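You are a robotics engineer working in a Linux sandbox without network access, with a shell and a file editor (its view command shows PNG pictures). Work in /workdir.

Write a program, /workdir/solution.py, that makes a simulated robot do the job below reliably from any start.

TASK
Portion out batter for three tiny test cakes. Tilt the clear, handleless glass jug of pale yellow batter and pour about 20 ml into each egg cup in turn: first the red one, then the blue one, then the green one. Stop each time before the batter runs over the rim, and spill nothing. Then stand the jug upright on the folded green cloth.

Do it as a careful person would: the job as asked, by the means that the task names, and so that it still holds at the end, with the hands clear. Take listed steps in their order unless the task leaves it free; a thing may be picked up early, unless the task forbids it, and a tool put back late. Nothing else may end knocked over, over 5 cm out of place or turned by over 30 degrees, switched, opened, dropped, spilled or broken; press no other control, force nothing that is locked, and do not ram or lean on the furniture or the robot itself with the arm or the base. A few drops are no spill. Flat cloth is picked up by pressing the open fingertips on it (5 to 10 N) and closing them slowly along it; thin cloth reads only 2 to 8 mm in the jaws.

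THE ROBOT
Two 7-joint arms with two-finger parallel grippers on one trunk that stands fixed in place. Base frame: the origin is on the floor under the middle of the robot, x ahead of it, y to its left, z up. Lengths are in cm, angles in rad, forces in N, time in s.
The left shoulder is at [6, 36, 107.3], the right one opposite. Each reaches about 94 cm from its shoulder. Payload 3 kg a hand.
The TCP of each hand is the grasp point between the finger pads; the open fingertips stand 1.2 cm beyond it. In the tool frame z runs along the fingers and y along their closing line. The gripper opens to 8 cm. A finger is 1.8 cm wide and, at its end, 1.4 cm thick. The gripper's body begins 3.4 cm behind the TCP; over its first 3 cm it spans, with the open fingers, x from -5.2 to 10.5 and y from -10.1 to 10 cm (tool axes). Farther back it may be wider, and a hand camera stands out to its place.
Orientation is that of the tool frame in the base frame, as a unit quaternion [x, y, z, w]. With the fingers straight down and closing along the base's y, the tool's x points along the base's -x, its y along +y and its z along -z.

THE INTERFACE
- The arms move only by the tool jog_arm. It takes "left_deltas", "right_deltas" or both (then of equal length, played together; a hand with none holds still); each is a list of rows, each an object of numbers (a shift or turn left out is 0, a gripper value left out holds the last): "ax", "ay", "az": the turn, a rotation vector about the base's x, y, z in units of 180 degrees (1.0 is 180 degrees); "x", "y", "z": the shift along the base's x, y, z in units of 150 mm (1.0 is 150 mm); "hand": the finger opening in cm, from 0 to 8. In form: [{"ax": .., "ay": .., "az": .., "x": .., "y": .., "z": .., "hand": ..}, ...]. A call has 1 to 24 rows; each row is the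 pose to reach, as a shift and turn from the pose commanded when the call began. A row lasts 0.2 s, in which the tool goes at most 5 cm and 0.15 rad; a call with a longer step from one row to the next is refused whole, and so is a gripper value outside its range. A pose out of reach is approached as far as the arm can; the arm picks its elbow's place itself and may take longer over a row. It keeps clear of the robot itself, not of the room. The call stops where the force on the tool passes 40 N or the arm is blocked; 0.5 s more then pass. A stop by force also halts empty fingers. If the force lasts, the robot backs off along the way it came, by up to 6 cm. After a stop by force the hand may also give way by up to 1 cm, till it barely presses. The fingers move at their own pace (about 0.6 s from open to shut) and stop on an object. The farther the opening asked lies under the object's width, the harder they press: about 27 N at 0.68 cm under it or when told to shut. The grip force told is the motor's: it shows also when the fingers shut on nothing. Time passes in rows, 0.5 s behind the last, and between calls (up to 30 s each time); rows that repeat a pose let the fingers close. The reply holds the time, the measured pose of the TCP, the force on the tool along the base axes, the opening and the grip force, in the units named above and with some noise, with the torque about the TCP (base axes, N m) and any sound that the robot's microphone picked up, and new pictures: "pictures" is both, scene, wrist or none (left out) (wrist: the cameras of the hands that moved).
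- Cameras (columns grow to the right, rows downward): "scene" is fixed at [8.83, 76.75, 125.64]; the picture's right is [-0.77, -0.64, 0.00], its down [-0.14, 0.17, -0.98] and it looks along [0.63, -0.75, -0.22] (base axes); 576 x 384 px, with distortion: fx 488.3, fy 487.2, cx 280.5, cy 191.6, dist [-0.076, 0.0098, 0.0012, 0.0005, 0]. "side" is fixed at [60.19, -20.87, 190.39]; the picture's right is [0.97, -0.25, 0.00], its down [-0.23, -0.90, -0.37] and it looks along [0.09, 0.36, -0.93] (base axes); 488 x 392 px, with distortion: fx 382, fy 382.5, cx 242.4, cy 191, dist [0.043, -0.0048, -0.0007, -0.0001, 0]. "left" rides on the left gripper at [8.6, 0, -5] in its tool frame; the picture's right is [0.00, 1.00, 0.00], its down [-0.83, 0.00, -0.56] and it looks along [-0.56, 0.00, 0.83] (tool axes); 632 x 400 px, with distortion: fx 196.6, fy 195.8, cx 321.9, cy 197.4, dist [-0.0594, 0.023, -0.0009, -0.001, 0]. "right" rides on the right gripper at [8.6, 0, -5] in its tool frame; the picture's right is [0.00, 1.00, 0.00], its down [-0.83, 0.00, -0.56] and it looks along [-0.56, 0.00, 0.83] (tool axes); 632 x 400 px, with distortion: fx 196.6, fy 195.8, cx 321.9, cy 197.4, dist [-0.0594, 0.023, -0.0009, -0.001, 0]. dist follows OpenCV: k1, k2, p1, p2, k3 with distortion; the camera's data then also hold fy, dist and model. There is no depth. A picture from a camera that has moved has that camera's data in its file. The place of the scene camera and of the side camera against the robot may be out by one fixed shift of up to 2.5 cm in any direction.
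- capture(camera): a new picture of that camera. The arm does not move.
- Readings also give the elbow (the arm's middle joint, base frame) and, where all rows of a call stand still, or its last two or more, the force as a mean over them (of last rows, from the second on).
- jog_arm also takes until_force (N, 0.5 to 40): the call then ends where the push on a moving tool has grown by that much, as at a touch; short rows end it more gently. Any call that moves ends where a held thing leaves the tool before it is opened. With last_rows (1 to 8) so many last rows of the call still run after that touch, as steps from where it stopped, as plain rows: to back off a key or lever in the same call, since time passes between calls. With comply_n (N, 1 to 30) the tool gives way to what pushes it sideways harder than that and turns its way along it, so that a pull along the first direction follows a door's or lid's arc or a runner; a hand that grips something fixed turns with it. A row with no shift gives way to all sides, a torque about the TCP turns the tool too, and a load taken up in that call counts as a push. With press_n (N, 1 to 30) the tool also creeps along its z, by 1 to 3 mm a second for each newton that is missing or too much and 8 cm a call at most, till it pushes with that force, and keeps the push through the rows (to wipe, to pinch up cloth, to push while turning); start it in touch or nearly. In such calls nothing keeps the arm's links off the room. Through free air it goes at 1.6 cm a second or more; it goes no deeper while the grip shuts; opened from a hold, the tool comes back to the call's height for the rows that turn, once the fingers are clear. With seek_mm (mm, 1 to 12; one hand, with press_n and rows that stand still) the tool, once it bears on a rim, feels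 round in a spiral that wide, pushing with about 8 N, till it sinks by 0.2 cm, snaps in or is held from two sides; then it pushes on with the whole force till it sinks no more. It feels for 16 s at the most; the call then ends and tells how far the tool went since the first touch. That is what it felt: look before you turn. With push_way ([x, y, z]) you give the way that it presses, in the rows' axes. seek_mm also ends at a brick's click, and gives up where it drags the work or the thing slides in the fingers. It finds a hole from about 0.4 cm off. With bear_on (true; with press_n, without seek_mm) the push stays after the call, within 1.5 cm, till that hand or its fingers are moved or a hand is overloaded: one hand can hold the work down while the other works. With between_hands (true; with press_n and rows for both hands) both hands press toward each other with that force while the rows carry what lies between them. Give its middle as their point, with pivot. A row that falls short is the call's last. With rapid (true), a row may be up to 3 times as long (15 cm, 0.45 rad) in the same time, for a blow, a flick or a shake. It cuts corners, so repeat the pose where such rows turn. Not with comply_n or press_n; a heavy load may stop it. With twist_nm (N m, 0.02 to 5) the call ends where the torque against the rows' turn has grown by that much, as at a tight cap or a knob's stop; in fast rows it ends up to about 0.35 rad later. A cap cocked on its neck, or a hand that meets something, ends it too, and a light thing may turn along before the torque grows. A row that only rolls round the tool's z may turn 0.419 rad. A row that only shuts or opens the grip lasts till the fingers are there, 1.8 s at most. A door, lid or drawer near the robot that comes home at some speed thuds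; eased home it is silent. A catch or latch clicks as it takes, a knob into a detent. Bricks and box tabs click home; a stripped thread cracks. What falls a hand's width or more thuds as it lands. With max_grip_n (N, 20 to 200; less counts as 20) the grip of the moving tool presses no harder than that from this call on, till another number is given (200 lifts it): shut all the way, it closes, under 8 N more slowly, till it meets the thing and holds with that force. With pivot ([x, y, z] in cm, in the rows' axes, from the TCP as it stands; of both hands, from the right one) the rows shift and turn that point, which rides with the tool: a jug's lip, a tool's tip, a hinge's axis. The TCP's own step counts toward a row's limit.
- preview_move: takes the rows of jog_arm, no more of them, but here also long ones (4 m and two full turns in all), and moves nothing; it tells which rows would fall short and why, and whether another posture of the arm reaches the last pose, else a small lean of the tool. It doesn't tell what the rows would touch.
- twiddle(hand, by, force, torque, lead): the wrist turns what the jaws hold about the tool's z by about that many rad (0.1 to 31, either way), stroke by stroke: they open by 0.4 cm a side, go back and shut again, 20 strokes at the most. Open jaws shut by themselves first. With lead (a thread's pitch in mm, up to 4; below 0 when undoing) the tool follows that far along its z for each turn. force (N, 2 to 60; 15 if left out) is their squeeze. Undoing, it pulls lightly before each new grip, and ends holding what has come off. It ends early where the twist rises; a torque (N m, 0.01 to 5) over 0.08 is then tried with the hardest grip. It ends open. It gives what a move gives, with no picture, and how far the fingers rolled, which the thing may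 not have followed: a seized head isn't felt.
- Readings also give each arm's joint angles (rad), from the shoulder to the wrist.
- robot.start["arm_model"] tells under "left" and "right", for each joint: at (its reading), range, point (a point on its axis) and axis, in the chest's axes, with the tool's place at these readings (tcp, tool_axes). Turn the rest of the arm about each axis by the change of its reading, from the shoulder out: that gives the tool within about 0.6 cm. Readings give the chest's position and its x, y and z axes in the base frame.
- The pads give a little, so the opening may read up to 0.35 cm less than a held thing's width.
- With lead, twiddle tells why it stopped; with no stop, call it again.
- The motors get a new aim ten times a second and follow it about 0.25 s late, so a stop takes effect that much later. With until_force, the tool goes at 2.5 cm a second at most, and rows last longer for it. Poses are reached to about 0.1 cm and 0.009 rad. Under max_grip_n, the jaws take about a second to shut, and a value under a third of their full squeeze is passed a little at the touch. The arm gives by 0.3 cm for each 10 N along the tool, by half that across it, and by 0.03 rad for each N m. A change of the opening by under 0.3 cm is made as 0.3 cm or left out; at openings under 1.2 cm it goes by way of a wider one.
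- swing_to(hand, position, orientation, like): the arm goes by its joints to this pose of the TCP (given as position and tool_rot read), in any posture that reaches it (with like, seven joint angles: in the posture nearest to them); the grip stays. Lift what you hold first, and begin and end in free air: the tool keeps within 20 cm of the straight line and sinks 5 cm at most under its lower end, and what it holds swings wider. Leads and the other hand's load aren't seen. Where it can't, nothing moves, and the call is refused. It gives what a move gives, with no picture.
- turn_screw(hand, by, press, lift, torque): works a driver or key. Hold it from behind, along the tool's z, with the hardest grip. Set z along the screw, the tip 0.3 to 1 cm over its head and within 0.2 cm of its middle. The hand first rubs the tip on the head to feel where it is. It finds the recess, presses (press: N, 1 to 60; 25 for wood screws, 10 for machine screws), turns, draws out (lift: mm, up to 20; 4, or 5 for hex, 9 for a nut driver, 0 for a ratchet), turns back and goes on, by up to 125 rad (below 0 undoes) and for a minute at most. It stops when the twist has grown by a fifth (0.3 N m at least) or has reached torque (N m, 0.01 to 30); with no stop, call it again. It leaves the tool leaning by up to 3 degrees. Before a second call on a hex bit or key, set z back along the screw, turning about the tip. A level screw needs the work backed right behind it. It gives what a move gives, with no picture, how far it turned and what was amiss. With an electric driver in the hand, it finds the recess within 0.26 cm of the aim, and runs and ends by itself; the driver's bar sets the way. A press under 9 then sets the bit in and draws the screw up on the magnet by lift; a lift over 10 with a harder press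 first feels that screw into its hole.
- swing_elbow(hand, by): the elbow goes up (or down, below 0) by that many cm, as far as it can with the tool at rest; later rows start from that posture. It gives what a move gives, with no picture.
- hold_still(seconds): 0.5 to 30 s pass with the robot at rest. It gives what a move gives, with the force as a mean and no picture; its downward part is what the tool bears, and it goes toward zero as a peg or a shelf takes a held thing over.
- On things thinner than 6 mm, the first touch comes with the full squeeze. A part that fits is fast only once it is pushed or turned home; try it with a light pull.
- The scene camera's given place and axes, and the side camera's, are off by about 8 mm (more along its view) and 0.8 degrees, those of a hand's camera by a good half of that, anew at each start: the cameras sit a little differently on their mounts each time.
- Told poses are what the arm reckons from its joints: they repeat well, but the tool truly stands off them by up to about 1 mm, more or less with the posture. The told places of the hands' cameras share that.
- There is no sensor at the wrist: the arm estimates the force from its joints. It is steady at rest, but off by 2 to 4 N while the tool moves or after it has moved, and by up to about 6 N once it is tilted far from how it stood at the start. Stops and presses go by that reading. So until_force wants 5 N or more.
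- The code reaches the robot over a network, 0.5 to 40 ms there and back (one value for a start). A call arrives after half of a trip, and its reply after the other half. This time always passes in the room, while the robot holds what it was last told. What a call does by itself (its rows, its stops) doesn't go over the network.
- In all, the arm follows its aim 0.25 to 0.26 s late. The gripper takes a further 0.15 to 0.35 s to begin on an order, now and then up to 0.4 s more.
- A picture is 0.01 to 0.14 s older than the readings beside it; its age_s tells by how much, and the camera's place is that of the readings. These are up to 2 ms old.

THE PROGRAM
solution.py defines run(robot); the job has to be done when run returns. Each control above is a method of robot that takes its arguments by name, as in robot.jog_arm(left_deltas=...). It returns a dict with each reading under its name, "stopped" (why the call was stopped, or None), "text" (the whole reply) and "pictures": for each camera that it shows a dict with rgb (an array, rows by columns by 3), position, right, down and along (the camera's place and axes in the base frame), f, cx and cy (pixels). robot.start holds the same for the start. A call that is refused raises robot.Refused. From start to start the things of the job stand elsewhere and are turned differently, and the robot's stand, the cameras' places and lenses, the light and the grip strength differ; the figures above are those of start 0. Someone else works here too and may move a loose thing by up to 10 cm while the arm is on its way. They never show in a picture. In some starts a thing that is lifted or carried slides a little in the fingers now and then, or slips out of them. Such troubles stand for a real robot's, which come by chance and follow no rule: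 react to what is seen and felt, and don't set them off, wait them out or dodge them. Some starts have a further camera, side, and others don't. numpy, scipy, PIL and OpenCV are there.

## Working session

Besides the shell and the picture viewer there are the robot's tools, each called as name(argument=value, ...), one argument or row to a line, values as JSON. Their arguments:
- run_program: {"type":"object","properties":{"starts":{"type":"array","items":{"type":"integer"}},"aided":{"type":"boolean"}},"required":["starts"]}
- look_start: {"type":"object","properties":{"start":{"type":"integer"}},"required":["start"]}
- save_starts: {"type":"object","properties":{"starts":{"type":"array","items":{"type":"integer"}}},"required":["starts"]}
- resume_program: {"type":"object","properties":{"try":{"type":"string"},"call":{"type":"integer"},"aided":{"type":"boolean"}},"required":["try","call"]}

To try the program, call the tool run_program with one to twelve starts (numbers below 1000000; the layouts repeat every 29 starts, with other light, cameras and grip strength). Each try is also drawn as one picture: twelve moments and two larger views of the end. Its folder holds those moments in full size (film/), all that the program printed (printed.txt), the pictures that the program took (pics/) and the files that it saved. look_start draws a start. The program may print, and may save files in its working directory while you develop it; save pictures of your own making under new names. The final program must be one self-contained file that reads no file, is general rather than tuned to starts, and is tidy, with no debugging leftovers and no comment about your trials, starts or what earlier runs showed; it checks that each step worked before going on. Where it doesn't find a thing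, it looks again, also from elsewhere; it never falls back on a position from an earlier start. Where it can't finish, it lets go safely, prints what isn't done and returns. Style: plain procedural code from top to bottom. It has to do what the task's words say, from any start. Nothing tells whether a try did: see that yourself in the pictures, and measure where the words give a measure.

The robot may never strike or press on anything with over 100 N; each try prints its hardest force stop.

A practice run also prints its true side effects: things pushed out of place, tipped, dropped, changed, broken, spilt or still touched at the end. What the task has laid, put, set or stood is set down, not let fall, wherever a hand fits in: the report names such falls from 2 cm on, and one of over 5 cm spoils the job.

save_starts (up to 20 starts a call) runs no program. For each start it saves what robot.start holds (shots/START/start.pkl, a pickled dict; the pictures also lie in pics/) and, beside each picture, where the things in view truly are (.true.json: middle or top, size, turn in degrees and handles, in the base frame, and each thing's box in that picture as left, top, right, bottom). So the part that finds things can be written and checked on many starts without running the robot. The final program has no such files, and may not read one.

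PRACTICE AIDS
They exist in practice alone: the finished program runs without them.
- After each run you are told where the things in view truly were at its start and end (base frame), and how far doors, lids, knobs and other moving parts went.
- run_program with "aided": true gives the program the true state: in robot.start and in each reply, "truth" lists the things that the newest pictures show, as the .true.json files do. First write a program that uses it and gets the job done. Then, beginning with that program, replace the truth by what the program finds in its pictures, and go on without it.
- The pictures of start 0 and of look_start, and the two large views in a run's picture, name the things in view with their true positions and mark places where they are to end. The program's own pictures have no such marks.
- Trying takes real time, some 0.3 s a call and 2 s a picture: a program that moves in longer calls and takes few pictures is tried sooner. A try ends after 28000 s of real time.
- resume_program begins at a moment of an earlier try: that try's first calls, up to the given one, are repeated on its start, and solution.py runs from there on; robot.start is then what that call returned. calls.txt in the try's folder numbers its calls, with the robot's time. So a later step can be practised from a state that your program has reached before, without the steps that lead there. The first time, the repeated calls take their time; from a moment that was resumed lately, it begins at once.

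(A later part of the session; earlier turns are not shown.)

```bash
cd /workdir; cat > lay.py <<'E'
import json,pickle,glob,numpy as np
for s in range(40):
    T={}
    th=[]
    for f in glob.glob(f'shots/{s}/pics/*.true.json'):
        for t in json.load(open(f))['things']:
            k=(t['name'],tuple(t['centre']))
            T[k]=t
    st=pickle.load(open(f'shots/{s}/start.pkl','rb'))
    print(s,list(st['pictures']),'L',st['left_position'],'R',st['right_position'],'chest',st['chest position'],'scene',st['pictures']['scene']['position'])
    print('   ',' | '.join(f"{k[0][:6]} {t['centre']} {t.get('size','')} {t.get('yaw','')}" for k,t in T.items() if 'hob m' not in k[0]))
E
python3 lay.py
```

```text
0 ['scene', 'right', 'left', 'side'] L [51.02, 20.33, 124.25] R [52.91, -22.4, 121.41] chest [0.0, -0.0, 107.3] scene [  8.83  76.75 125.64]
    jug of [72.5, 17.4, 97.0] [8.4, 8.0, 12.0] -79.0 | egg cu [68.1, -2.8, 93.1] [4.5, 4.6, 4.3] 109.0 | egg cu [83.4, -10.3, 93.1] [4.5, 4.6, 4.3] -121.0 | egg cu [64.7, -21.2, 93.1] [4.5, 4.6, 4.3] -42.0 | folded [79.2, 38.9, 91.8] [12.9, 13.4, 1.6] 153.0 | hob po [64.4, -48.0, 91.6]  
1 ['scene', 'right', 'left', 'side'] L [47.67, 9.04, 128.62] R [56.52, -35.71, 128.53] chest [-0.0, 0.01, 107.3] scene [ 92.05 -76.62 137.06]
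    jug of [71.2, -7.3, 97.0] [8.4, 8.0, 12.0] -155.0 | egg cu [62.9, -18.5, 93.1] [4.5, 4.6, 4.3] 154.0 | egg cu [83.5, -27.4, 93.1] [4.5, 4.6, 4.3] 37.0 | egg cu [61.7, -37.2, 93.1] [4.5, 4.6, 4.3] -160.0 | folded [78.2, 41.3, 91.8] [12.9, 13.4, 1.6] 78.0 | hob po [64.4, -58.0, 91.6]  
2 ['scene', 'right', 'left', 'side'] L [47.3, 23.98, 121.38] R [59.67, -19.6, 120.34] chest [-0.0, -0.0, 107.31] scene [ 25.09 -68.07 126.97]
    jug of [78.6, 14.4, 97.0] [8.4, 8.0, 12.0] 92.0 | egg cu [61.4, 11.4, 93.1] [4.5, 4.6, 4.3] -44.0 | egg cu [78.6, -21.6, 93.1] [4.5, 4.6, 4.3] -115.0 | egg cu [69.9, -27.4, 93.1] [4.5, 4.6, 4.3] -41.0 | folded [73.7, 46.4, 91.8] [12.9, 13.4, 1.6] -119.0 | hob po [64.4, -48.0, 91.6]  
3 ['scene', 'right', 'left', 'side'] L [56.03, 24.81, 122.47] R [59.93, -32.09, 125.36] chest [0.0, 0.0, 107.3] scene [ 88.43 -68.72 140.19]
    jug of [71.8, 6.9, 97.0] [8.4, 8.0, 12.0] -38.0 | egg cu [68.8, -3.8, 93.1] [4.5, 4.6, 4.3] -143.0 | egg cu [82.1, -12.0, 93.1] [4.5, 4.6, 4.3] -129.0 | egg cu [62.8, -27.0, 93.1] [4.5, 4.6, 4.3] -131.0 | folded [72.1, 26.3, 91.8] [12.9, 13.4, 1.6] 134.0 | hob po [64.4, -48.0, 91.6]   | hob pl [64.4, -56.0, 91.6]  
4 ['scene', 'right', 'left', 'side'] L [55.55, 21.48, 121.93] R [51.88, -20.45, 119.42] chest [0.01, 0.01, 107.31] scene [ 77.9   83.12 145.9 ]
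    jug of [71.5, 1.0, 97.0] [8.4, 8.0, 12.0] -10.0 | egg cu [61.5, 3.9, 93.1] [4.5, 4.6, 4.3] 165.0 | egg cu [84.0, -21.0, 93.1] [4.5, 4.6, 4.3] 90.0 | egg cu [70.9, -32.5, 93.1] [4.5, 4.6, 4.3] 100.0 | folded [77.9, 36.3, 91.8] [12.9, 13.4, 1.6] 31.0 | hob po [64.4, -53.0, 91.6]  
5 ['scene', 'right', 'left', 'side'] L [65.14, 21.91, 124.49] R [53.69, -32.11, 124.8] chest [-0.02, -0.0, 107.31] scene [109.16 -55.94 141.96]
    jug of [69.3, 2.0, 97.0] [8.4, 8.0, 12.0] 23.0 | egg cu [65.4, -9.9, 93.1] [4.5, 4.6, 4.3] 1.0 | egg cu [83.2, -14.0, 93.1] [4.5, 4.6, 4.3] -121.0 | egg cu [70.0, -21.4, 93.1] [4.5, 4.6, 4.3] 158.0 | folded [74.2, 24.6, 91.8] [12.9, 13.4, 1.6] 38.0 | hob po [64.4, -48.0, 91.6]   | hob pl [64.4, -56.0, 91.6]   | pepper [95.5, 36.5, 96.5] [4.4, 4.2, 11.0] -70.0 | kitche [103.0, 20.0, 102.5] [11.2, 11.2, 23.0] -90.0
6 ['scene', 'right', 'left', 'side'] L [50.71, 15.02, 125.99] R [59.15, -25.91, 126.32] chest [0.0, 0.01, 107.31] scene [ 71.2  -78.46 142.8 ]
    jug of [63.0, 3.6, 97.0] [8.4, 8.0, 12.0] -55.0 | egg cu [65.3, -19.8, 93.1] [4.5, 4.6, 4.3] 140.0 | egg cu [83.5, -21.8, 93.1] [4.5, 4.6, 4.3] -14.0 | egg cu [71.0, -36.1, 93.1] [4.5, 4.6, 4.3] 171.0 | folded [81.7, 36.2, 91.8] [12.9, 13.4, 1.6] -139.0
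7 ['scene', 'right', 'left', 'side'] L [45.97, 15.64, 124.61] R [63.84, -27.25, 123.93] chest [0.0, -0.01, 107.27] scene [111.43 -55.25 137.67]
    jug of [71.4, 2.4, 97.0] [8.4, 8.0, 12.0] -88.0 | egg cu [70.8, -11.9, 93.1] [4.5, 4.6, 4.3] 91.0 | egg cu [78.2, -19.6, 93.1] [4.5, 4.6, 4.3] 18.0 | egg cu [61.7, -24.1, 93.1] [4.5, 4.6, 4.3] 15.0 | folded [79.5, 39.1, 91.8] [12.9, 13.4, 1.6] -84.0 | hob po [64.4, -48.0, 91.6]   | hob pl [64.4, -56.0, 91.6]  
8 ['scene', 'right', 'left', 'side'] L [51.39, 16.31, 120.14] R [50.62, -34.94, 119.95] chest [0.0, -0.01, 107.32] scene [ 12.31  74.57 132.16]
    jug of [61.5, 3.2, 97.0] [8.4, 8.0, 12.0] 58.0 | egg cu [57.8, -14.4, 93.1] [4.5, 4.6, 4.3] 46.0 | egg cu [71.8, -27.1, 93.1] [4.5, 4.6, 4.3] -163.0 | egg cu [60.5, -30.7, 93.1] [4.5, 4.6, 4.3] 156.0 | folded [64.2, 34.8, 91.8] [12.9, 13.4, 1.6] 96.0 | hob po [59.4, -58.0, 91.6]   | hob pl [59.4, -66.0, 91.6]  
9 ['scene', 'right', 'left', 'side'] L [55.37, 19.63, 125.8] R [57.27, -25.1, 120.43] chest [0.01, -0.0, 107.29] scene [116.12 -62.96 126.09]
    jug of [68.8, 11.1, 97.0] [8.4, 8.0, 12.0] -132.0 | egg cu [72.4, -8.0, 93.1] [4.5, 4.6, 4.3] -130.0 | egg cu [86.3, -20.0, 93.1] [4.5, 4.6, 4.3] -50.0 | egg cu [72.4, -31.0, 93.1] [4.5, 4.6, 4.3] -149.0 | folded [80.6, 42.4, 91.8] [12.9, 13.4, 1.6] -38.0 | hob po [69.4, -53.0, 91.6]  
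10 ['scene', 'right', 'left', 'side'] L [51.69, 13.88, 122.58] R [53.55, -27.98, 119.61] chest [-0.01, 0.01, 107.3] scene [ 87.7  113.28 159.97]
    jug of [68.4, 11.5, 97.0] [8.4, 8.0, 12.0] -5.0 | egg cu [65.9, -13.0, 93.1] [4.5, 4.6, 4.3] 166.0 | egg cu [70.2, -25.1, 93.1] [4.5, 4.6, 4.3] 136.0 | egg cu [64.2, -32.4, 93.1] [4.5, 4.6, 4.3] -92.0 | folded [70.8, 37.2, 91.8] [12.9, 13.4, 1.6] -22.0 | hob po [59.4, -53.0, 91.6]   | hob pl [59.4, -61.0, 91.6]  
11 ['scene', 'right', 'left', 'side'] L [59.49, 24.89, 125.13] R [57.55, -24.58, 122.77] chest [0.01, 0.01, 107.31] scene [ 28.23  70.5  139.77]
    jug of [59.9, 13.0, 97.0] [8.4, 8.0, 12.0] -177.0 | egg cu [58.8, -12.8, 93.1] [4.5, 4.6, 4.3] -14.0 | egg cu [75.8, -19.1, 93.1] [4.5, 4.6, 4.3] -17.0 | egg cu [62.0, -24.2, 93.1] [4.5, 4.6, 4.3] 144.0 | folded [76.4, 27.0, 91.8] [12.9, 13.4, 1.6] 89.0 | hob po [59.4, -48.0, 91.6]   | pepper [90.5, 36.5, 96.5] [4.4, 4.2, 11.0] -70.0 | hob pl [59.4, -56.0, 91.6]   | kitche [98.0, 20.0, 102.5] [11.2, 11.2, 23.0] -90.0
12 ['scene', 'right', 'left', 'side'] L [64.26, 25.09, 119.21] R [53.49, -23.21, 126.87] chest [0.01, 0.0, 107.29] scene [ 81.5  -66.12 140.88]
    jug of [76.5, 5.9, 97.0] [8.4, 8.0, 12.0] -74.0 | egg cu [63.7, 8.3, 93.1] [4.5, 4.6, 4.3] 85.0 | egg cu [80.2, -19.6, 93.1] [4.5, 4.6, 4.3] -175.0 | egg cu [65.5, -22.7, 93.1] [4.5, 4.6, 4.3] -117.0 | folded [66.0, 26.1, 91.8] [12.9, 13.4, 1.6] -116.0 | pepper [95.5, 36.5, 96.5] [4.4, 4.2, 11.0] -70.0 | kitche [103.0, 20.0, 102.5] [11.2, 11.2, 23.0] -90.0 | marjor [96.5, 42.0, 96.5] [4.4, 4.2, 11.0] -70.0 | air fr [83.3, 64.5, 112.9]   | paprik [95.0, 47.5, 96.5] [4.4, 4.2, 11.0] -70.0 | hob po [64.4, -48.0, 91.6]  
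13 ['scene', 'right', 'left', 'side'] L [64.39, 23.12, 120.14] R [57.44, -29.62, 121.71] chest [-0.01, 0.0, 107.31] scene [ 64.41 -76.37 122.27]
    jug of [75.5, 9.8, 97.0] [8.4, 8.0, 12.0] 90.0 | egg cu [70.8, -12.1, 93.1] [4.5, 4.6, 4.3] -178.0 | egg cu [83.4, -23.0, 93.1] [4.5, 4.6, 4.3] -28.0 | egg cu [70.3, -25.9, 93.1] [4.5, 4.6, 4.3] -134.0 | folded [79.0, 25.4, 91.8] [12.9, 13.4, 1.6] 20.0 | hob po [69.4, -53.0, 91.6]   | pepper [100.5, 31.5, 96.5] [4.4, 4.2, 11.0] -70.0 | air fr [88.3, 59.5, 112.9]  
14 ['scene', 'right', 'left', 'side'] L [48.37, 25.44, 128.19] R [54.27, -18.62, 127.69] chest [-0.02, 0.01, 107.31] scene [ 62.02 -72.13 143.86]
    jug of [75.0, 4.8, 97.0] [8.4, 8.0, 12.0] 155.0 | egg cu [62.2, 8.2, 93.1] [4.5, 4.6, 4.3] -17.0 | egg cu [81.9, -18.5, 93.1] [4.5, 4.6, 4.3] -152.0 | egg cu [65.1, -27.9, 93.1] [4.5, 4.6, 4.3] -169.0 | folded [80.0, 38.9, 91.8] [12.9, 13.4, 1.6] 84.0
15 ['scene', 'right', 'left', 'side'] L [54.25, 21.86, 127.85] R [58.31, -37.0, 124.23] chest [0.0, 0.02, 107.31] scene [ 34.23  72.02 139.92]
    jug of [68.3, 6.3, 97.0] [8.4, 8.0, 12.0] -144.0 | egg cu [64.2, -5.5, 93.1] [4.5, 4.6, 4.3] 141.0 | egg cu [75.9, -21.0, 93.1] [4.5, 4.6, 4.3] 29.0 | egg cu [71.7, -29.8, 93.1] [4.5, 4.6, 4.3] -66.0 | folded [74.6, 26.3, 91.8] [12.9, 13.4, 1.6] 149.0 | hob po [64.4, -53.0, 91.6]   | hob pl [64.4, -61.0, 91.6]   | hob on [64.4, -67.0, 91.6]  
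16 ['scene', 'right', 'left', 'side'] L [58.7, 23.46, 128.47] R [51.32, -26.74, 122.95] chest [-0.0, -0.01, 107.29] scene [  6.82  83.16 126.9 ]
    jug of [73.2, 6.4, 97.0] [8.4, 8.0, 12.0] 19.0 | egg cu [62.8, -4.1, 93.1] [4.5, 4.6, 4.3] -155.0 | egg cu [75.5, -21.4, 93.1] [4.5, 4.6, 4.3] 79.0 | egg cu [65.4, -24.4, 93.1] [4.5, 4.6, 4.3] -82.0 | folded [74.8, 47.4, 91.8] [12.9, 13.4, 1.6] -154.0 | hob po [64.4, -48.0, 91.6]   | hob pl [64.4, -56.0, 91.6]  
17 ['scene', 'right', 'left', 'side'] L [64.27, 21.45, 123.43] R [52.46, -36.18, 121.12] chest [0.01, 0.01, 107.3] scene [102.44  62.16 139.51]
    jug of [71.0, 0.6, 97.0] [8.4, 8.0, 12.0] -17.0 | egg cu [62.1, -11.7, 93.1] [4.5, 4.6, 4.3] -131.0 | egg cu [78.4, -24.6, 93.1] [4.5, 4.6, 4.3] 142.0 | egg cu [62.5, -28.2, 93.1] [4.5, 4.6, 4.3] -170.0 | folded [65.5, 26.1, 91.8] [12.9, 13.4, 1.6] 68.0 | hob po [64.4, -53.0, 91.6]   | hob pl [64.4, -61.0, 91.6]   | pepper [95.5, 31.5, 96.5] [4.4, 4.2, 11.0] -70.0 | air fr [83.3, 59.5, 112.9]   | hob on [64.4, -67.0, 91.6]   | kitche [103.0, 15.0, 102.5] [11.2, 11.2, 23.0] -90.0 | marjor [96.5, 37.0, 96.5] [4.4, 4.2, 11.0] -70.0
18 ['scene', 'right', 'left', 'side'] L [60.73, 29.13, 122.43] R [58.68, -33.69, 121.77] chest [0.01, 0.01, 107.31] scene [ 88.76 100.06 152.52]
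    jug of [70.2, 13.7, 97.0] [8.4, 8.0, 12.0] 120.0 | egg cu [64.0, -0.7, 93.1] [4.5, 4.6, 4.3] 149.0 | egg cu [81.9, -17.5, 93.1] [4.5, 4.6, 4.3] -166.0 | egg cu [65.0, -24.0, 93.1] [4.5, 4.6, 4.3] -74.0 | folded [85.7, 9.6, 91.8] [12.9, 13.4, 1.6] 177.0 | hob po [64.4, -48.0, 91.6]   | hob pl [64.4, -56.0, 91.6]   | hob on [64.4, -62.0, 91.6]   | air fr [83.3, 64.5, 112.9]   | pepper [95.5, 36.5, 96.5] [4.4, 4.2, 11.0] -70.0 | hob tw [64.4, -66.0, 91.6]  
19 ['scene', 'right', 'left', 'side'] L [61.78, 19.59, 128.06] R [61.6, -25.2, 124.87] chest [0.01, 0.0, 107.31] scene [ 72.68 -75.21 134.76]
    jug of [74.6, 6.3, 97.0] [8.4, 8.0, 12.0] -67.0 | egg cu [68.4, -10.6, 93.1] [4.5, 4.6, 4.3] 137.0 | egg cu [82.1, -22.3, 93.1] [4.5, 4.6, 4.3] -164.0 | egg cu [66.1, -28.1, 93.1] [4.5, 4.6, 4.3] -106.0 | folded [81.8, 29.7, 91.8] [12.9, 13.4, 1.6] 172.0 | air fr [83.3, 54.5, 112.9]  
20 ['scene', 'right', 'left', 'side'] L [49.58, 25.81, 119.11] R [59.12, -17.04, 128.33] chest [-0.01, -0.01, 107.29] scene [ 72.97 -68.02 123.46]
    jug of [63.9, 16.0, 97.0] [8.4, 8.0, 12.0] -60.0 | egg cu [64.1, -8.1, 93.1] [4.5, 4.6, 4.3] -144.0 | egg cu [83.9, -12.0, 93.1] [4.5, 4.6, 4.3] 17.0 | egg cu [70.4, -20.3, 93.1] [4.5, 4.6, 4.3] 140.0 | folded [77.0, 42.0, 91.8] [12.9, 13.4, 1.6] 149.0
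21 ['scene', 'right', 'left', 'side'] L [62.38, 23.82, 121.32] R [48.79, -27.63, 124.85] chest [0.0, -0.01, 107.3] scene [ 96.7   64.88 137.68]
    jug of [77.0, 4.0, 97.0] [8.4, 8.0, 12.0] -90.0 | egg cu [67.8, -5.1, 93.1] [4.5, 4.6, 4.3] -23.0 | egg cu [85.9, -24.5, 93.1] [4.5, 4.6, 4.3] -136.0 | egg cu [72.1, -30.7, 93.1] [4.5, 4.6, 4.3] -168.0 | folded [83.9, 19.5, 91.8] [12.9, 13.4, 1.6] 58.0 | air fr [88.3, 59.5, 112.9]  
22 ['scene', 'right', 'left', 'side'] L [65.86, 21.6, 118.47] R [49.87, -23.76, 119.19] chest [-0.0, 0.01, 107.3] scene [108.73  50.64 141.13]
    jug of [68.5, 2.0, 97.0] [8.4, 8.0, 12.0] -88.0 | egg cu [63.9, -17.7, 93.1] [4.5, 4.6, 4.3] -6.0 | egg cu [79.0, -20.8, 93.1] [4.5, 4.6, 4.3] -101.0 | egg cu [64.5, -25.6, 93.1] [4.5, 4.6, 4.3] 152.0 | folded [65.4, 18.1, 91.8] [12.9, 13.4, 1.6] -137.0 | pepper [95.5, 31.5, 96.5] [4.4, 4.2, 11.0] -70.0 | marjor [96.5, 37.0, 96.5] [4.4, 4.2, 11.0] -70.0 | kitche [103.0, 15.0, 102.5] [11.2, 11.2, 23.0] -90.0 | paprik [95.0, 42.5, 96.5] [4.4, 4.2, 11.0] -70.0 | air fr [83.3, 59.5, 112.9]   | hob po [64.4, -53.0, 91.6]  
23 ['scene', 'right', 'left', 'side'] L [58.16, 18.41, 118.52] R [57.59, -20.68, 124.96] chest [-0.01, 0.0, 107.31] scene [ 84.61  80.92 139.76]
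    jug of [67.0, 13.4, 97.0] [8.4, 8.0, 12.0] -150.0 | egg cu [70.1, -1.2, 93.1] [4.5, 4.6, 4.3] 119.0 | egg cu [83.2, -17.7, 93.1] [4.5, 4.6, 4.3] 13.0 | egg cu [69.9, -26.6, 93.1] [4.5, 4.6, 4.3] 19.0 | folded [71.3, 33.9, 91.8] [12.9, 13.4, 1.6] -176.0 | hob po [69.4, -48.0, 91.6]  
24 ['scene', 'right', 'left', 'side'] L [46.05, 15.3, 125.25] R [50.09, -18.67, 127.96] chest [0.01, -0.0, 107.3] scene [ 67.12 -62.72 143.87]
    jug of [66.0, 6.0, 97.0] [8.4, 8.0, 12.0] 162.0 | egg cu [63.7, -8.8, 93.1] [4.5, 4.6, 4.3] -118.0 | egg cu [76.8, -13.8, 93.1] [4.5, 4.6, 4.3] 103.0 | egg cu [61.8, -19.3, 93.1] [4.5, 4.6, 4.3] -15.0 | folded [69.6, 39.5, 91.8] [12.9, 13.4, 1.6] 100.0
25 ['scene', 'right', 'left', 'side'] L [47.7, 20.84, 120.98] R [53.39, -26.03, 120.47] chest [-0.01, -0.01, 107.31] scene [115.29 -53.28 131.51]
    jug of [69.4, 8.3, 97.0] [8.4, 8.0, 12.0] 142.0 | egg cu [67.5, -3.3, 93.1] [4.5, 4.6, 4.3] -114.0 | egg cu [80.8, -20.4, 93.1] [4.5, 4.6, 4.3] 78.0 | egg cu [66.6, -25.7, 93.1] [4.5, 4.6, 4.3] 7.0 | folded [69.5, 35.5, 91.8] [12.9, 13.4, 1.6] 149.0 | hob po [64.4, -53.0, 91.6]  
26 ['scene', 'right', 'left', 'side'] L [60.0, 27.59, 127.68] R [61.23, -30.88, 122.2] chest [0.01, -0.01, 107.29] scene [103.14 -54.88 143.06]
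    jug of [63.8, 8.1, 97.0] [8.4, 8.0, 12.0] -136.0 | egg cu [58.1, -11.5, 93.1] [4.5, 4.6, 4.3] 78.0 | egg cu [78.6, -16.3, 93.1] [4.5, 4.6, 4.3] -82.0 | egg cu [56.8, -23.5, 93.1] [4.5, 4.6, 4.3] 92.0 | folded [64.3, 38.2, 91.8] [12.9, 13.4, 1.6] -133.0 | hob po [59.4, -53.0, 91.6]   | air fr [78.3, 59.5, 112.9]   | hob pl [59.4, -61.0, 91.6]   | pepper [90.5, 31.5, 96.5] [4.4, 4.2, 11.0] -70.0
27 ['scene', 'right', 'left', 'side'] L [64.43, 24.37, 123.1] R [50.73, -24.74, 121.2] chest [-0.01, -0.01, 107.3] scene [ -3.45 -81.87 159.87]
    jug of [61.4, 8.1, 97.0] [8.4, 8.0, 12.0] -35.0 | egg cu [56.1, -6.7, 93.1] [4.5, 4.6, 4.3] -58.0 | egg cu [77.1, -16.9, 93.1] [4.5, 4.6, 4.3] -33.0 | egg cu [62.2, -25.8, 93.1] [4.5, 4.6, 4.3] -175.0 | folded [63.0, 44.9, 91.8] [12.9, 13.4, 1.6] 20.0 | pepper [90.5, 31.5, 96.5] [4.4, 4.2, 11.0] -70.0 | air fr [78.3, 59.5, 112.9]   | marjor [91.5, 37.0, 96.5] [4.4, 4.2, 11.0] -70.0 | kitche [98.0, 15.0, 102.5] [11.2, 11.2, 23.0] -90.0 | paprik [90.0, 42.5, 96.5] [4.4, 4.2, 11.0] -70.0 | hob po [59.4, -53.0, 91.6]  
28 ['scene', 'right', 'left', 'side'] L [66.43, 20.3, 118.74] R [62.29, -30.39, 128.43] chest [-0.01, -0.01, 107.29] scene [  9.82  62.55 124.74]
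    jug of [70.6, -0.7, 97.0] [8.4, 8.0, 12.0] -162.0 | egg cu [58.1, -3.6, 93.1] [4.5, 4.6, 4.3] 58.0 | egg cu [71.6, -21.0, 93.1] [4.5, 4.6, 4.3] -120.0 | egg cu [56.4, -23.7, 93.1] [4.5, 4.6, 4.3] 42.0 | folded [72.0, 22.0, 91.8] [12.9, 13.4, 1.6] 26.0 | pepper [90.5, 31.5, 96.5] [4.4, 4.2, 11.0] -70.0 | kitche [98.0, 15.0, 102.5] [11.2, 11.2, 23.0] -90.0 | marjor [91.5, 37.0, 96.5] [4.4, 4.2, 11.0] -70.0 | paprik [90.0, 42.5, 96.5] [4.4, 4.2, 11.0] -70.0 | air fr [78.3, 59.5, 112.9]   | hob po [59.4, -53.0, 91.6]   | top ta [76.8, 11.8, 77.4]   | wooden [104.3, 38.9, 105.9] [29.9, 4.8, 1.2] -28.0
29 ['scene', 'right', 'left', 'side'] L [49.38, 24.99, 118.36] R [52.88, -22.89, 122.7] chest [0.0, 0.0, 107.28] scene [ 62.54  92.41 141.86]
    jug of [72.5, 17.4, 97.0] [8.4, 8.0, 12.0] -79.0 | egg cu [68.1, -2.8, 93.1] [4.5, 4.6, 4.3] 109.0 | egg cu [83.4, -10.3, 93.1] [4.5, 4.6, 4.3] -121.0 | egg cu [64.7, -21.2, 93.1] [4.5, 4.6, 4.3] -42.0 | folded [79.2, 38.9, 91.8] [12.9, 13.4, 1.6] 153.0 | hob po [64.4, -48.0, 91.6]  
30 ['scene', 'right', 'left', 'side'] L [57.0, 12.93, 125.89] R [50.16, -28.13, 125.33] chest [-0.02, -0.01, 107.29] scene [105.25 -69.53 139.6 ]
    jug of [71.2, -7.3, 97.0] [8.4, 8.0, 12.0] -155.0 | egg cu [62.9, -18.5, 93.1] [4.5, 4.6, 4.3] 154.0 | egg cu [83.5, -27.4, 93.1] [4.5, 4.6, 4.3] 37.0 | egg cu [61.7, -37.2, 93.1] [4.5, 4.6, 4.3] -160.0 | folded [78.2, 41.3, 91.8] [12.9, 13.4, 1.6] 78.0
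31 ['scene', 'right', 'left', 'side'] L [57.47, 25.22, 128.98] R [59.32, -17.65, 121.74] chest [0.0, -0.01, 107.31] scene [  6.73 -57.86 124.27]
    jug of [78.6, 14.4, 97.0] [8.4, 8.0, 12.0] 92.0 | egg cu [61.4, 11.4, 93.1] [4.5, 4.6, 4.3] -44.0 | egg cu [78.6, -21.6, 93.1] [4.5, 4.6, 4.3] -115.0 | egg cu [69.9, -27.4, 93.1] [4.5, 4.6, 4.3] -41.0 | folded [73.7, 46.4, 91.8] [12.9, 13.4, 1.6] -119.0 | hob po [64.4, -48.0, 91.6]  
32 ['scene', 'right', 'left', 'side'] L [51.77, 23.66, 124.16] R [61.77, -25.37, 122.76] chest [-0.01, 0.0, 107.31] scene [ 83.69  76.19 139.  ]
    jug of [71.8, 6.9, 97.0] [8.4, 8.0, 12.0] -38.0 | egg cu [68.8, -3.8, 93.1] [4.5, 4.6, 4.3] -143.0 | egg cu [82.1, -12.0, 93.1] [4.5, 4.6, 4.3] -129.0 | egg cu [62.8, -27.0, 93.1] [4.5, 4.6, 4.3] -131.0 | folded [72.1, 26.3, 91.8] [12.9, 13.4, 1.6] 134.0 | hob po [64.4, -48.0, 91.6]   | hob pl [64.4, -56.0, 91.6]  
33 ['scene', 'right', 'left', 'side'] L [59.47, 27.9, 121.59] R [55.05, -31.46, 125.71] chest [-0.01, -0.0, 107.31] scene [ 85.77 -71.83 141.91]
    jug of [71.5, 1.0, 97.0] [8.4, 8.0, 12.0] -10.0 | egg cu [61.5, 3.9, 93.1] [4.5, 4.6, 4.3] 165.0 | egg cu [84.0, -21.0, 93.1] [4.5, 4.6, 4.3] 90.0 | egg cu [70.9, -32.5, 93.1] [4.5, 4.6, 4.3] 100.0 | folded [77.9, 36.3, 91.8] [12.9, 13.4, 1.6] 31.0 | air fr [83.3, 59.5, 112.9]   | hob po [64.4, -53.0, 91.6]   | pepper [95.5, 31.5, 96.5] [4.4, 4.2, 11.0] -70.0
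34 ['scene', 'right', 'left', 'side'] L [55.91, 26.29, 119.72] R [58.32, -23.31, 123.37] chest [-0.0, 0.0, 107.3] scene [114.74 -51.09 123.34]
    jug of [69.3, 2.0, 97.0] [8.4, 8.0, 12.0] 23.0 | egg cu [65.4, -9.9, 93.1] [4.5, 4.6, 4.3] 1.0 | egg cu [83.2, -14.0, 93.1] [4.5, 4.6, 4.3] -121.0 | egg cu [70.0, -21.4, 93.1] [4.5, 4.6, 4.3] 158.0 | folded [74.2, 24.6, 91.8] [12.9, 13.4, 1.6] 38.0 | hob po [64.4, -48.0, 91.6]  
35 ['scene', 'right', 'left', 'side'] L [56.31, 13.29, 120.17] R [58.35, -34.04, 124.09] chest [0.0, -0.02, 107.28] scene [ 89.36  81.7  143.65]
    jug of [63.0, 3.6, 97.0] [8.4, 8.0, 12.0] -55.0 | egg cu [65.3, -19.8, 93.1] [4.5, 4.6, 4.3] 140.0 | egg cu [83.5, -21.8, 93.1] [4.5, 4.6, 4.3] -14.0 | egg cu [71.0, -36.1, 93.1] [4.5, 4.6, 4.3] 171.0 | folded [81.7, 36.2, 91.8] [12.9, 13.4, 1.6] -139.0 | hob po [64.4, -58.0, 91.6]  
36 ['scene', 'right', 'left', 'side'] L [52.32, 17.22, 120.42] R [53.45, -20.03, 122.32] chest [-0.01, -0.01, 107.3] scene [ 63.34 -70.98 139.44]
    jug of [71.4, 2.4, 97.0] [8.4, 8.0, 12.0] -89.0 | egg cu [70.8, -11.9, 93.1] [4.5, 4.6, 4.3] 91.0 | egg cu [78.2, -19.6, 93.1] [4.5, 4.6, 4.3] 18.0 | egg cu [61.7, -24.1, 93.1] [4.5, 4.6, 4.3] 15.0 | folded [79.5, 39.1, 91.8] [12.9, 13.4, 1.6] -84.0 | hob po [64.4, -48.0, 91.6]  
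37 ['scene', 'right', 'left', 'side'] L [62.71, 25.06, 122.33] R [53.66, -23.85, 128.73] chest [-0.01, -0.01, 107.31] scene [ 17.3   79.61 126.74]
    jug of [61.5, 3.2, 97.0] [8.4, 8.0, 12.0] 58.0 | egg cu [57.8, -14.4, 93.1] [4.5, 4.6, 4.3] 46.0 | egg cu [71.8, -27.1, 93.1] [4.5, 4.6, 4.3] -163.0 | egg cu [60.5, -30.7, 93.1] [4.5, 4.6, 4.3] 156.0 | folded [64.2, 34.8, 91.8] [12.9, 13.4, 1.6] 96.0 | air fr [78.3, 54.5, 112.9]   | pepper [90.5, 26.5, 96.5] [4.4, 4.2, 11.0] -70.0 | marjor [91.5, 32.0, 96.5] [4.4, 4.2, 11.0] -70.0 | paprik [90.0, 37.5, 96.5] [4.4, 4.2, 11.0] -70.0 | air fr [78.3, 63.5, 112.9]   | kitche [98.0, 10.0, 102.5] [11.2, 11.2, 23.0] -90.0 | wooden [103.3, 39.5, 106.2] [30.5, 5.9, 1.2] 122.0
38 ['scene', 'right', 'left', 'side'] L [60.86, 24.65, 126.62] R [64.39, -21.38, 124.95] chest [-0.01, 0.01, 107.32] scene [102.36 -67.21 138.83]
    jug of [68.8, 11.1, 97.0] [8.4, 8.0, 12.0] -132.0 | egg cu [72.4, -8.0, 93.1] [4.5, 4.6, 4.3] -130.0 | egg cu [86.3, -20.0, 93.1] [4.5, 4.6, 4.3] -50.0 | egg cu [72.4, -31.0, 93.1] [4.5, 4.6, 4.3] -149.0 | folded [80.6, 42.4, 91.8] [12.9, 13.4, 1.6] -38.0
39 ['scene', 'right', 'left', 'side'] L [49.78, 21.43, 124.78] R [55.47, -27.6, 122.49] chest [-0.02, 0.01, 107.29] scene [ 64.78  87.06 140.22]
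    jug of [68.4, 11.5, 97.0] [8.4, 8.0, 12.0] -5.0 | egg cu [65.9, -13.0, 93.1] [4.5, 4.6, 4.3] 166.0 | egg cu [70.2, -25.1, 93.1] [4.5, 4.6, 4.3] 136.0 | egg cu [64.2, -32.4, 93.1] [4.5, 4.6, 4.3] -92.0 | folded [70.8, 37.2, 91.8] [12.9, 13.4, 1.6] -22.0 | hob po [59.4, -53.0, 91.6]  
```

```bash
cd /workdir; cat > mont.py <<'E'
import json,pickle,glob,numpy as np,cv2
tiles=[]
for s in range(40):
    for cam in ['scene']:
        st=pickle.load(open(f'shots/{s}/start.pkl','rb'))
        im=st['pictures'][cam]['rgb']
        th=json.load(open(f'shots/{s}/pics/000_{cam}.true.json'))['things']
        for t in th:
            if t['name'].startswith('jug') and 'box' in t:
                l,tp,r,b=t['box']; cx,cy=(l+r)//2,(tp+b)//2
                h=max(r-l,b-tp)*0.7
                M=np.array([[120/h,0,120-cx*120/h],[0,120/h,120-cy*120/h]])
                c=cv2.warpAffine(im,M,(240,240),flags=cv2.INTER_CUBIC)
                cv2.putText(c,f'{s} {t["yaw"]}',(2,14),0,0.5,(255,255,0),1)
                tiles.append(c)
while len(tiles)%8: tiles.append(np.zeros((240,240,3),np.uint8))
m=np.vstack([np.hstack(tiles[i:i+8]) for i in range(0,len(tiles),8)])
cv2.imwrite('pics/m_jug.png',m[...,::-1])
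E
python3 mont.py
```

```text
(no output)
```

View /workdir/pics/m_jug.png

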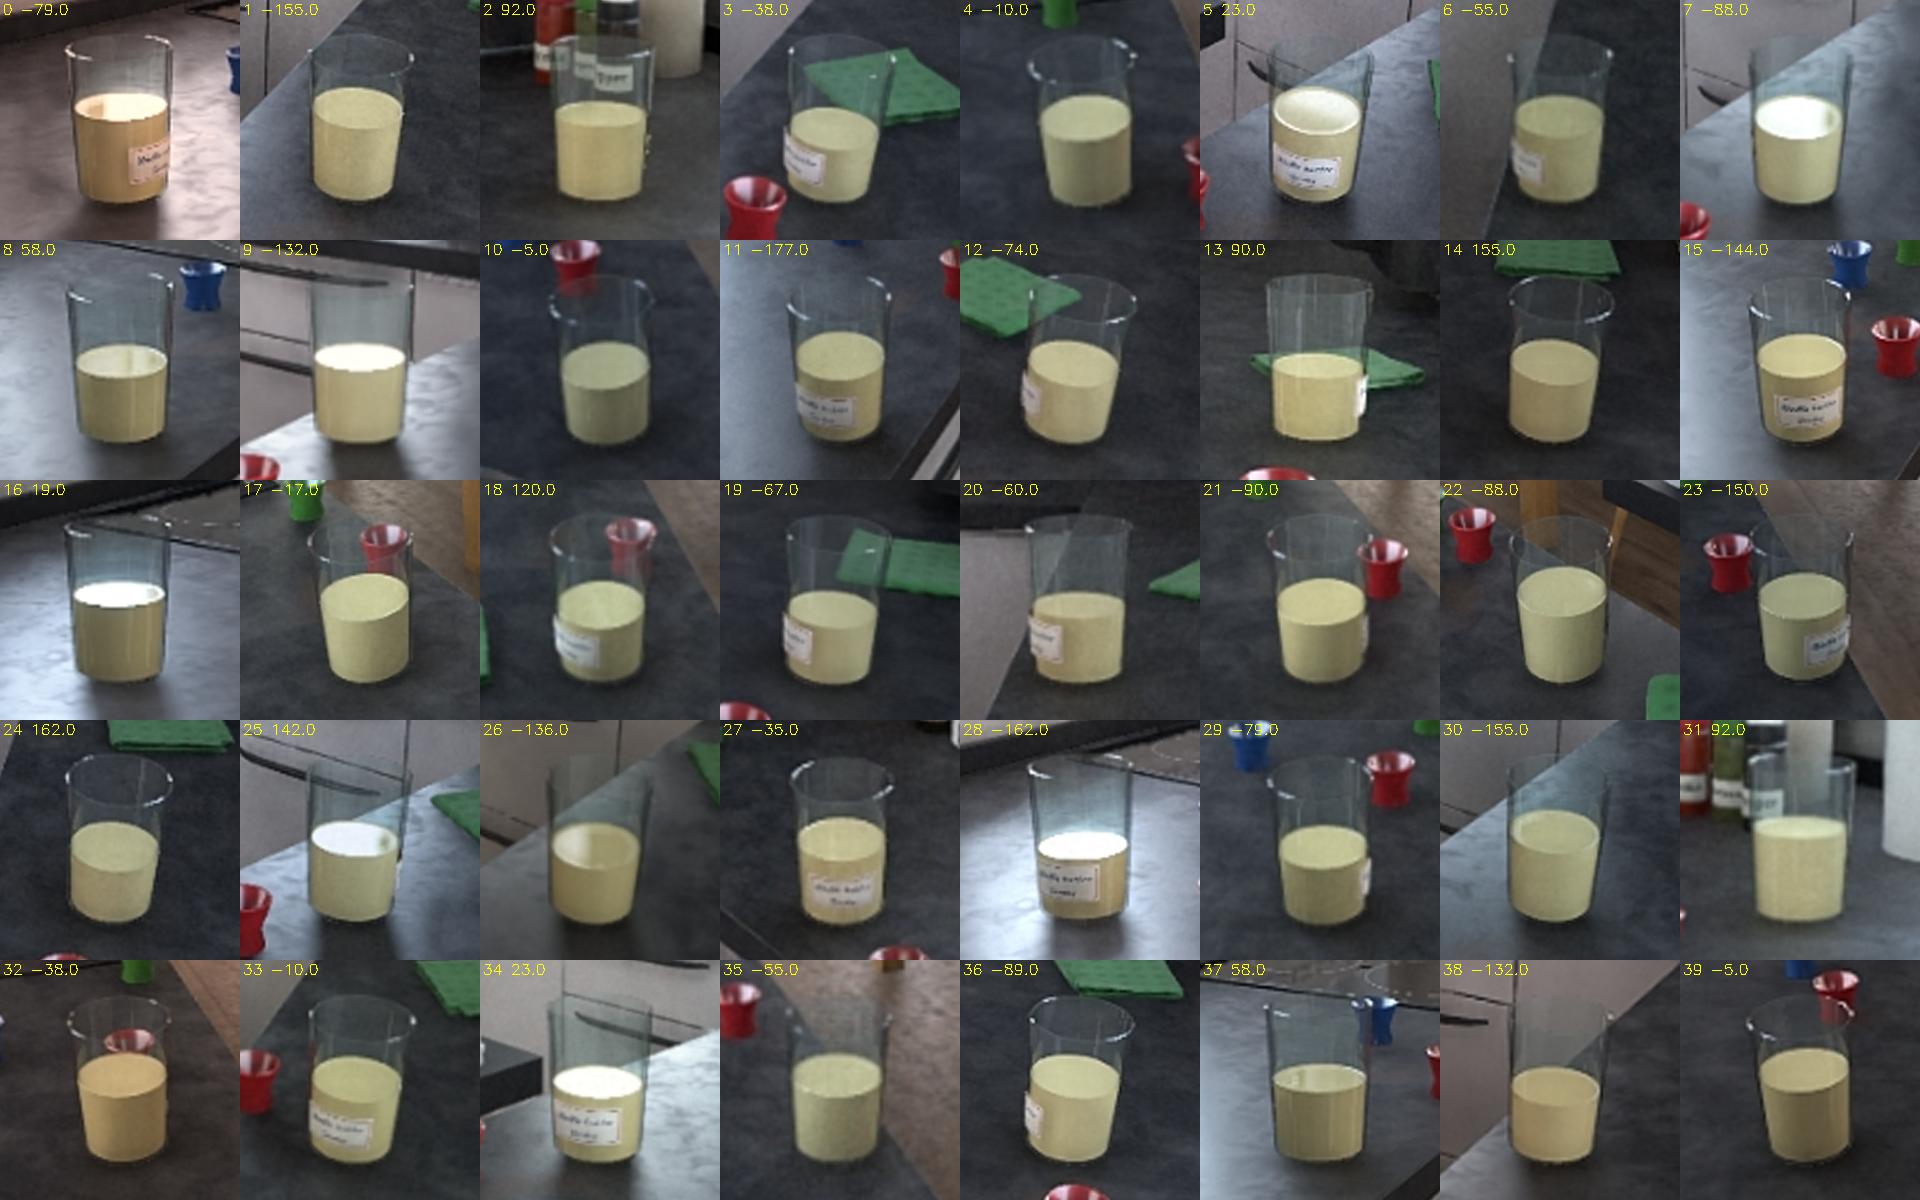

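```bash
cd /workdir; cat > mont2.py <<'E'
import pickle,numpy as np,cv2,sys
def fit(im,w,h):
    s=min(w/im.shape[1],h/im.shape[0]); r=cv2.resize(im,None,fx=s,fy=s,interpolation=cv2.INTER_CUBIC)
    o=np.zeros((h,w,3),np.uint8); o[:min(h,r.shape[0]),:min(w,r.shape[1])]=r[:h,:w]; return o
cam=sys.argv[1]; ss=[int(a) for a in sys.argv[2:]]
t=[]
for s in ss:
    st=pickle.load(open(f'shots/{s}/start.pkl','rb'))
    im=fit(st['pictures'][cam]['rgb'],632,400); cv2.putText(im,str(s),(2,14),0,0.5,(255,255,0),1); t.append(im)
cv2.imwrite('pics/m.png',np.vstack([np.hstack(t[i:i+3]) for i in range(0,len(t),3)])[...,::-1])
E
python3 mont2.py scene 1 4 5 10 18 27 2 13 22; cp pics/m.png pics/m1.png; python3 mont2.py left 1 4 5 10 18 27 2 13 22
```

```text
(no output)
```

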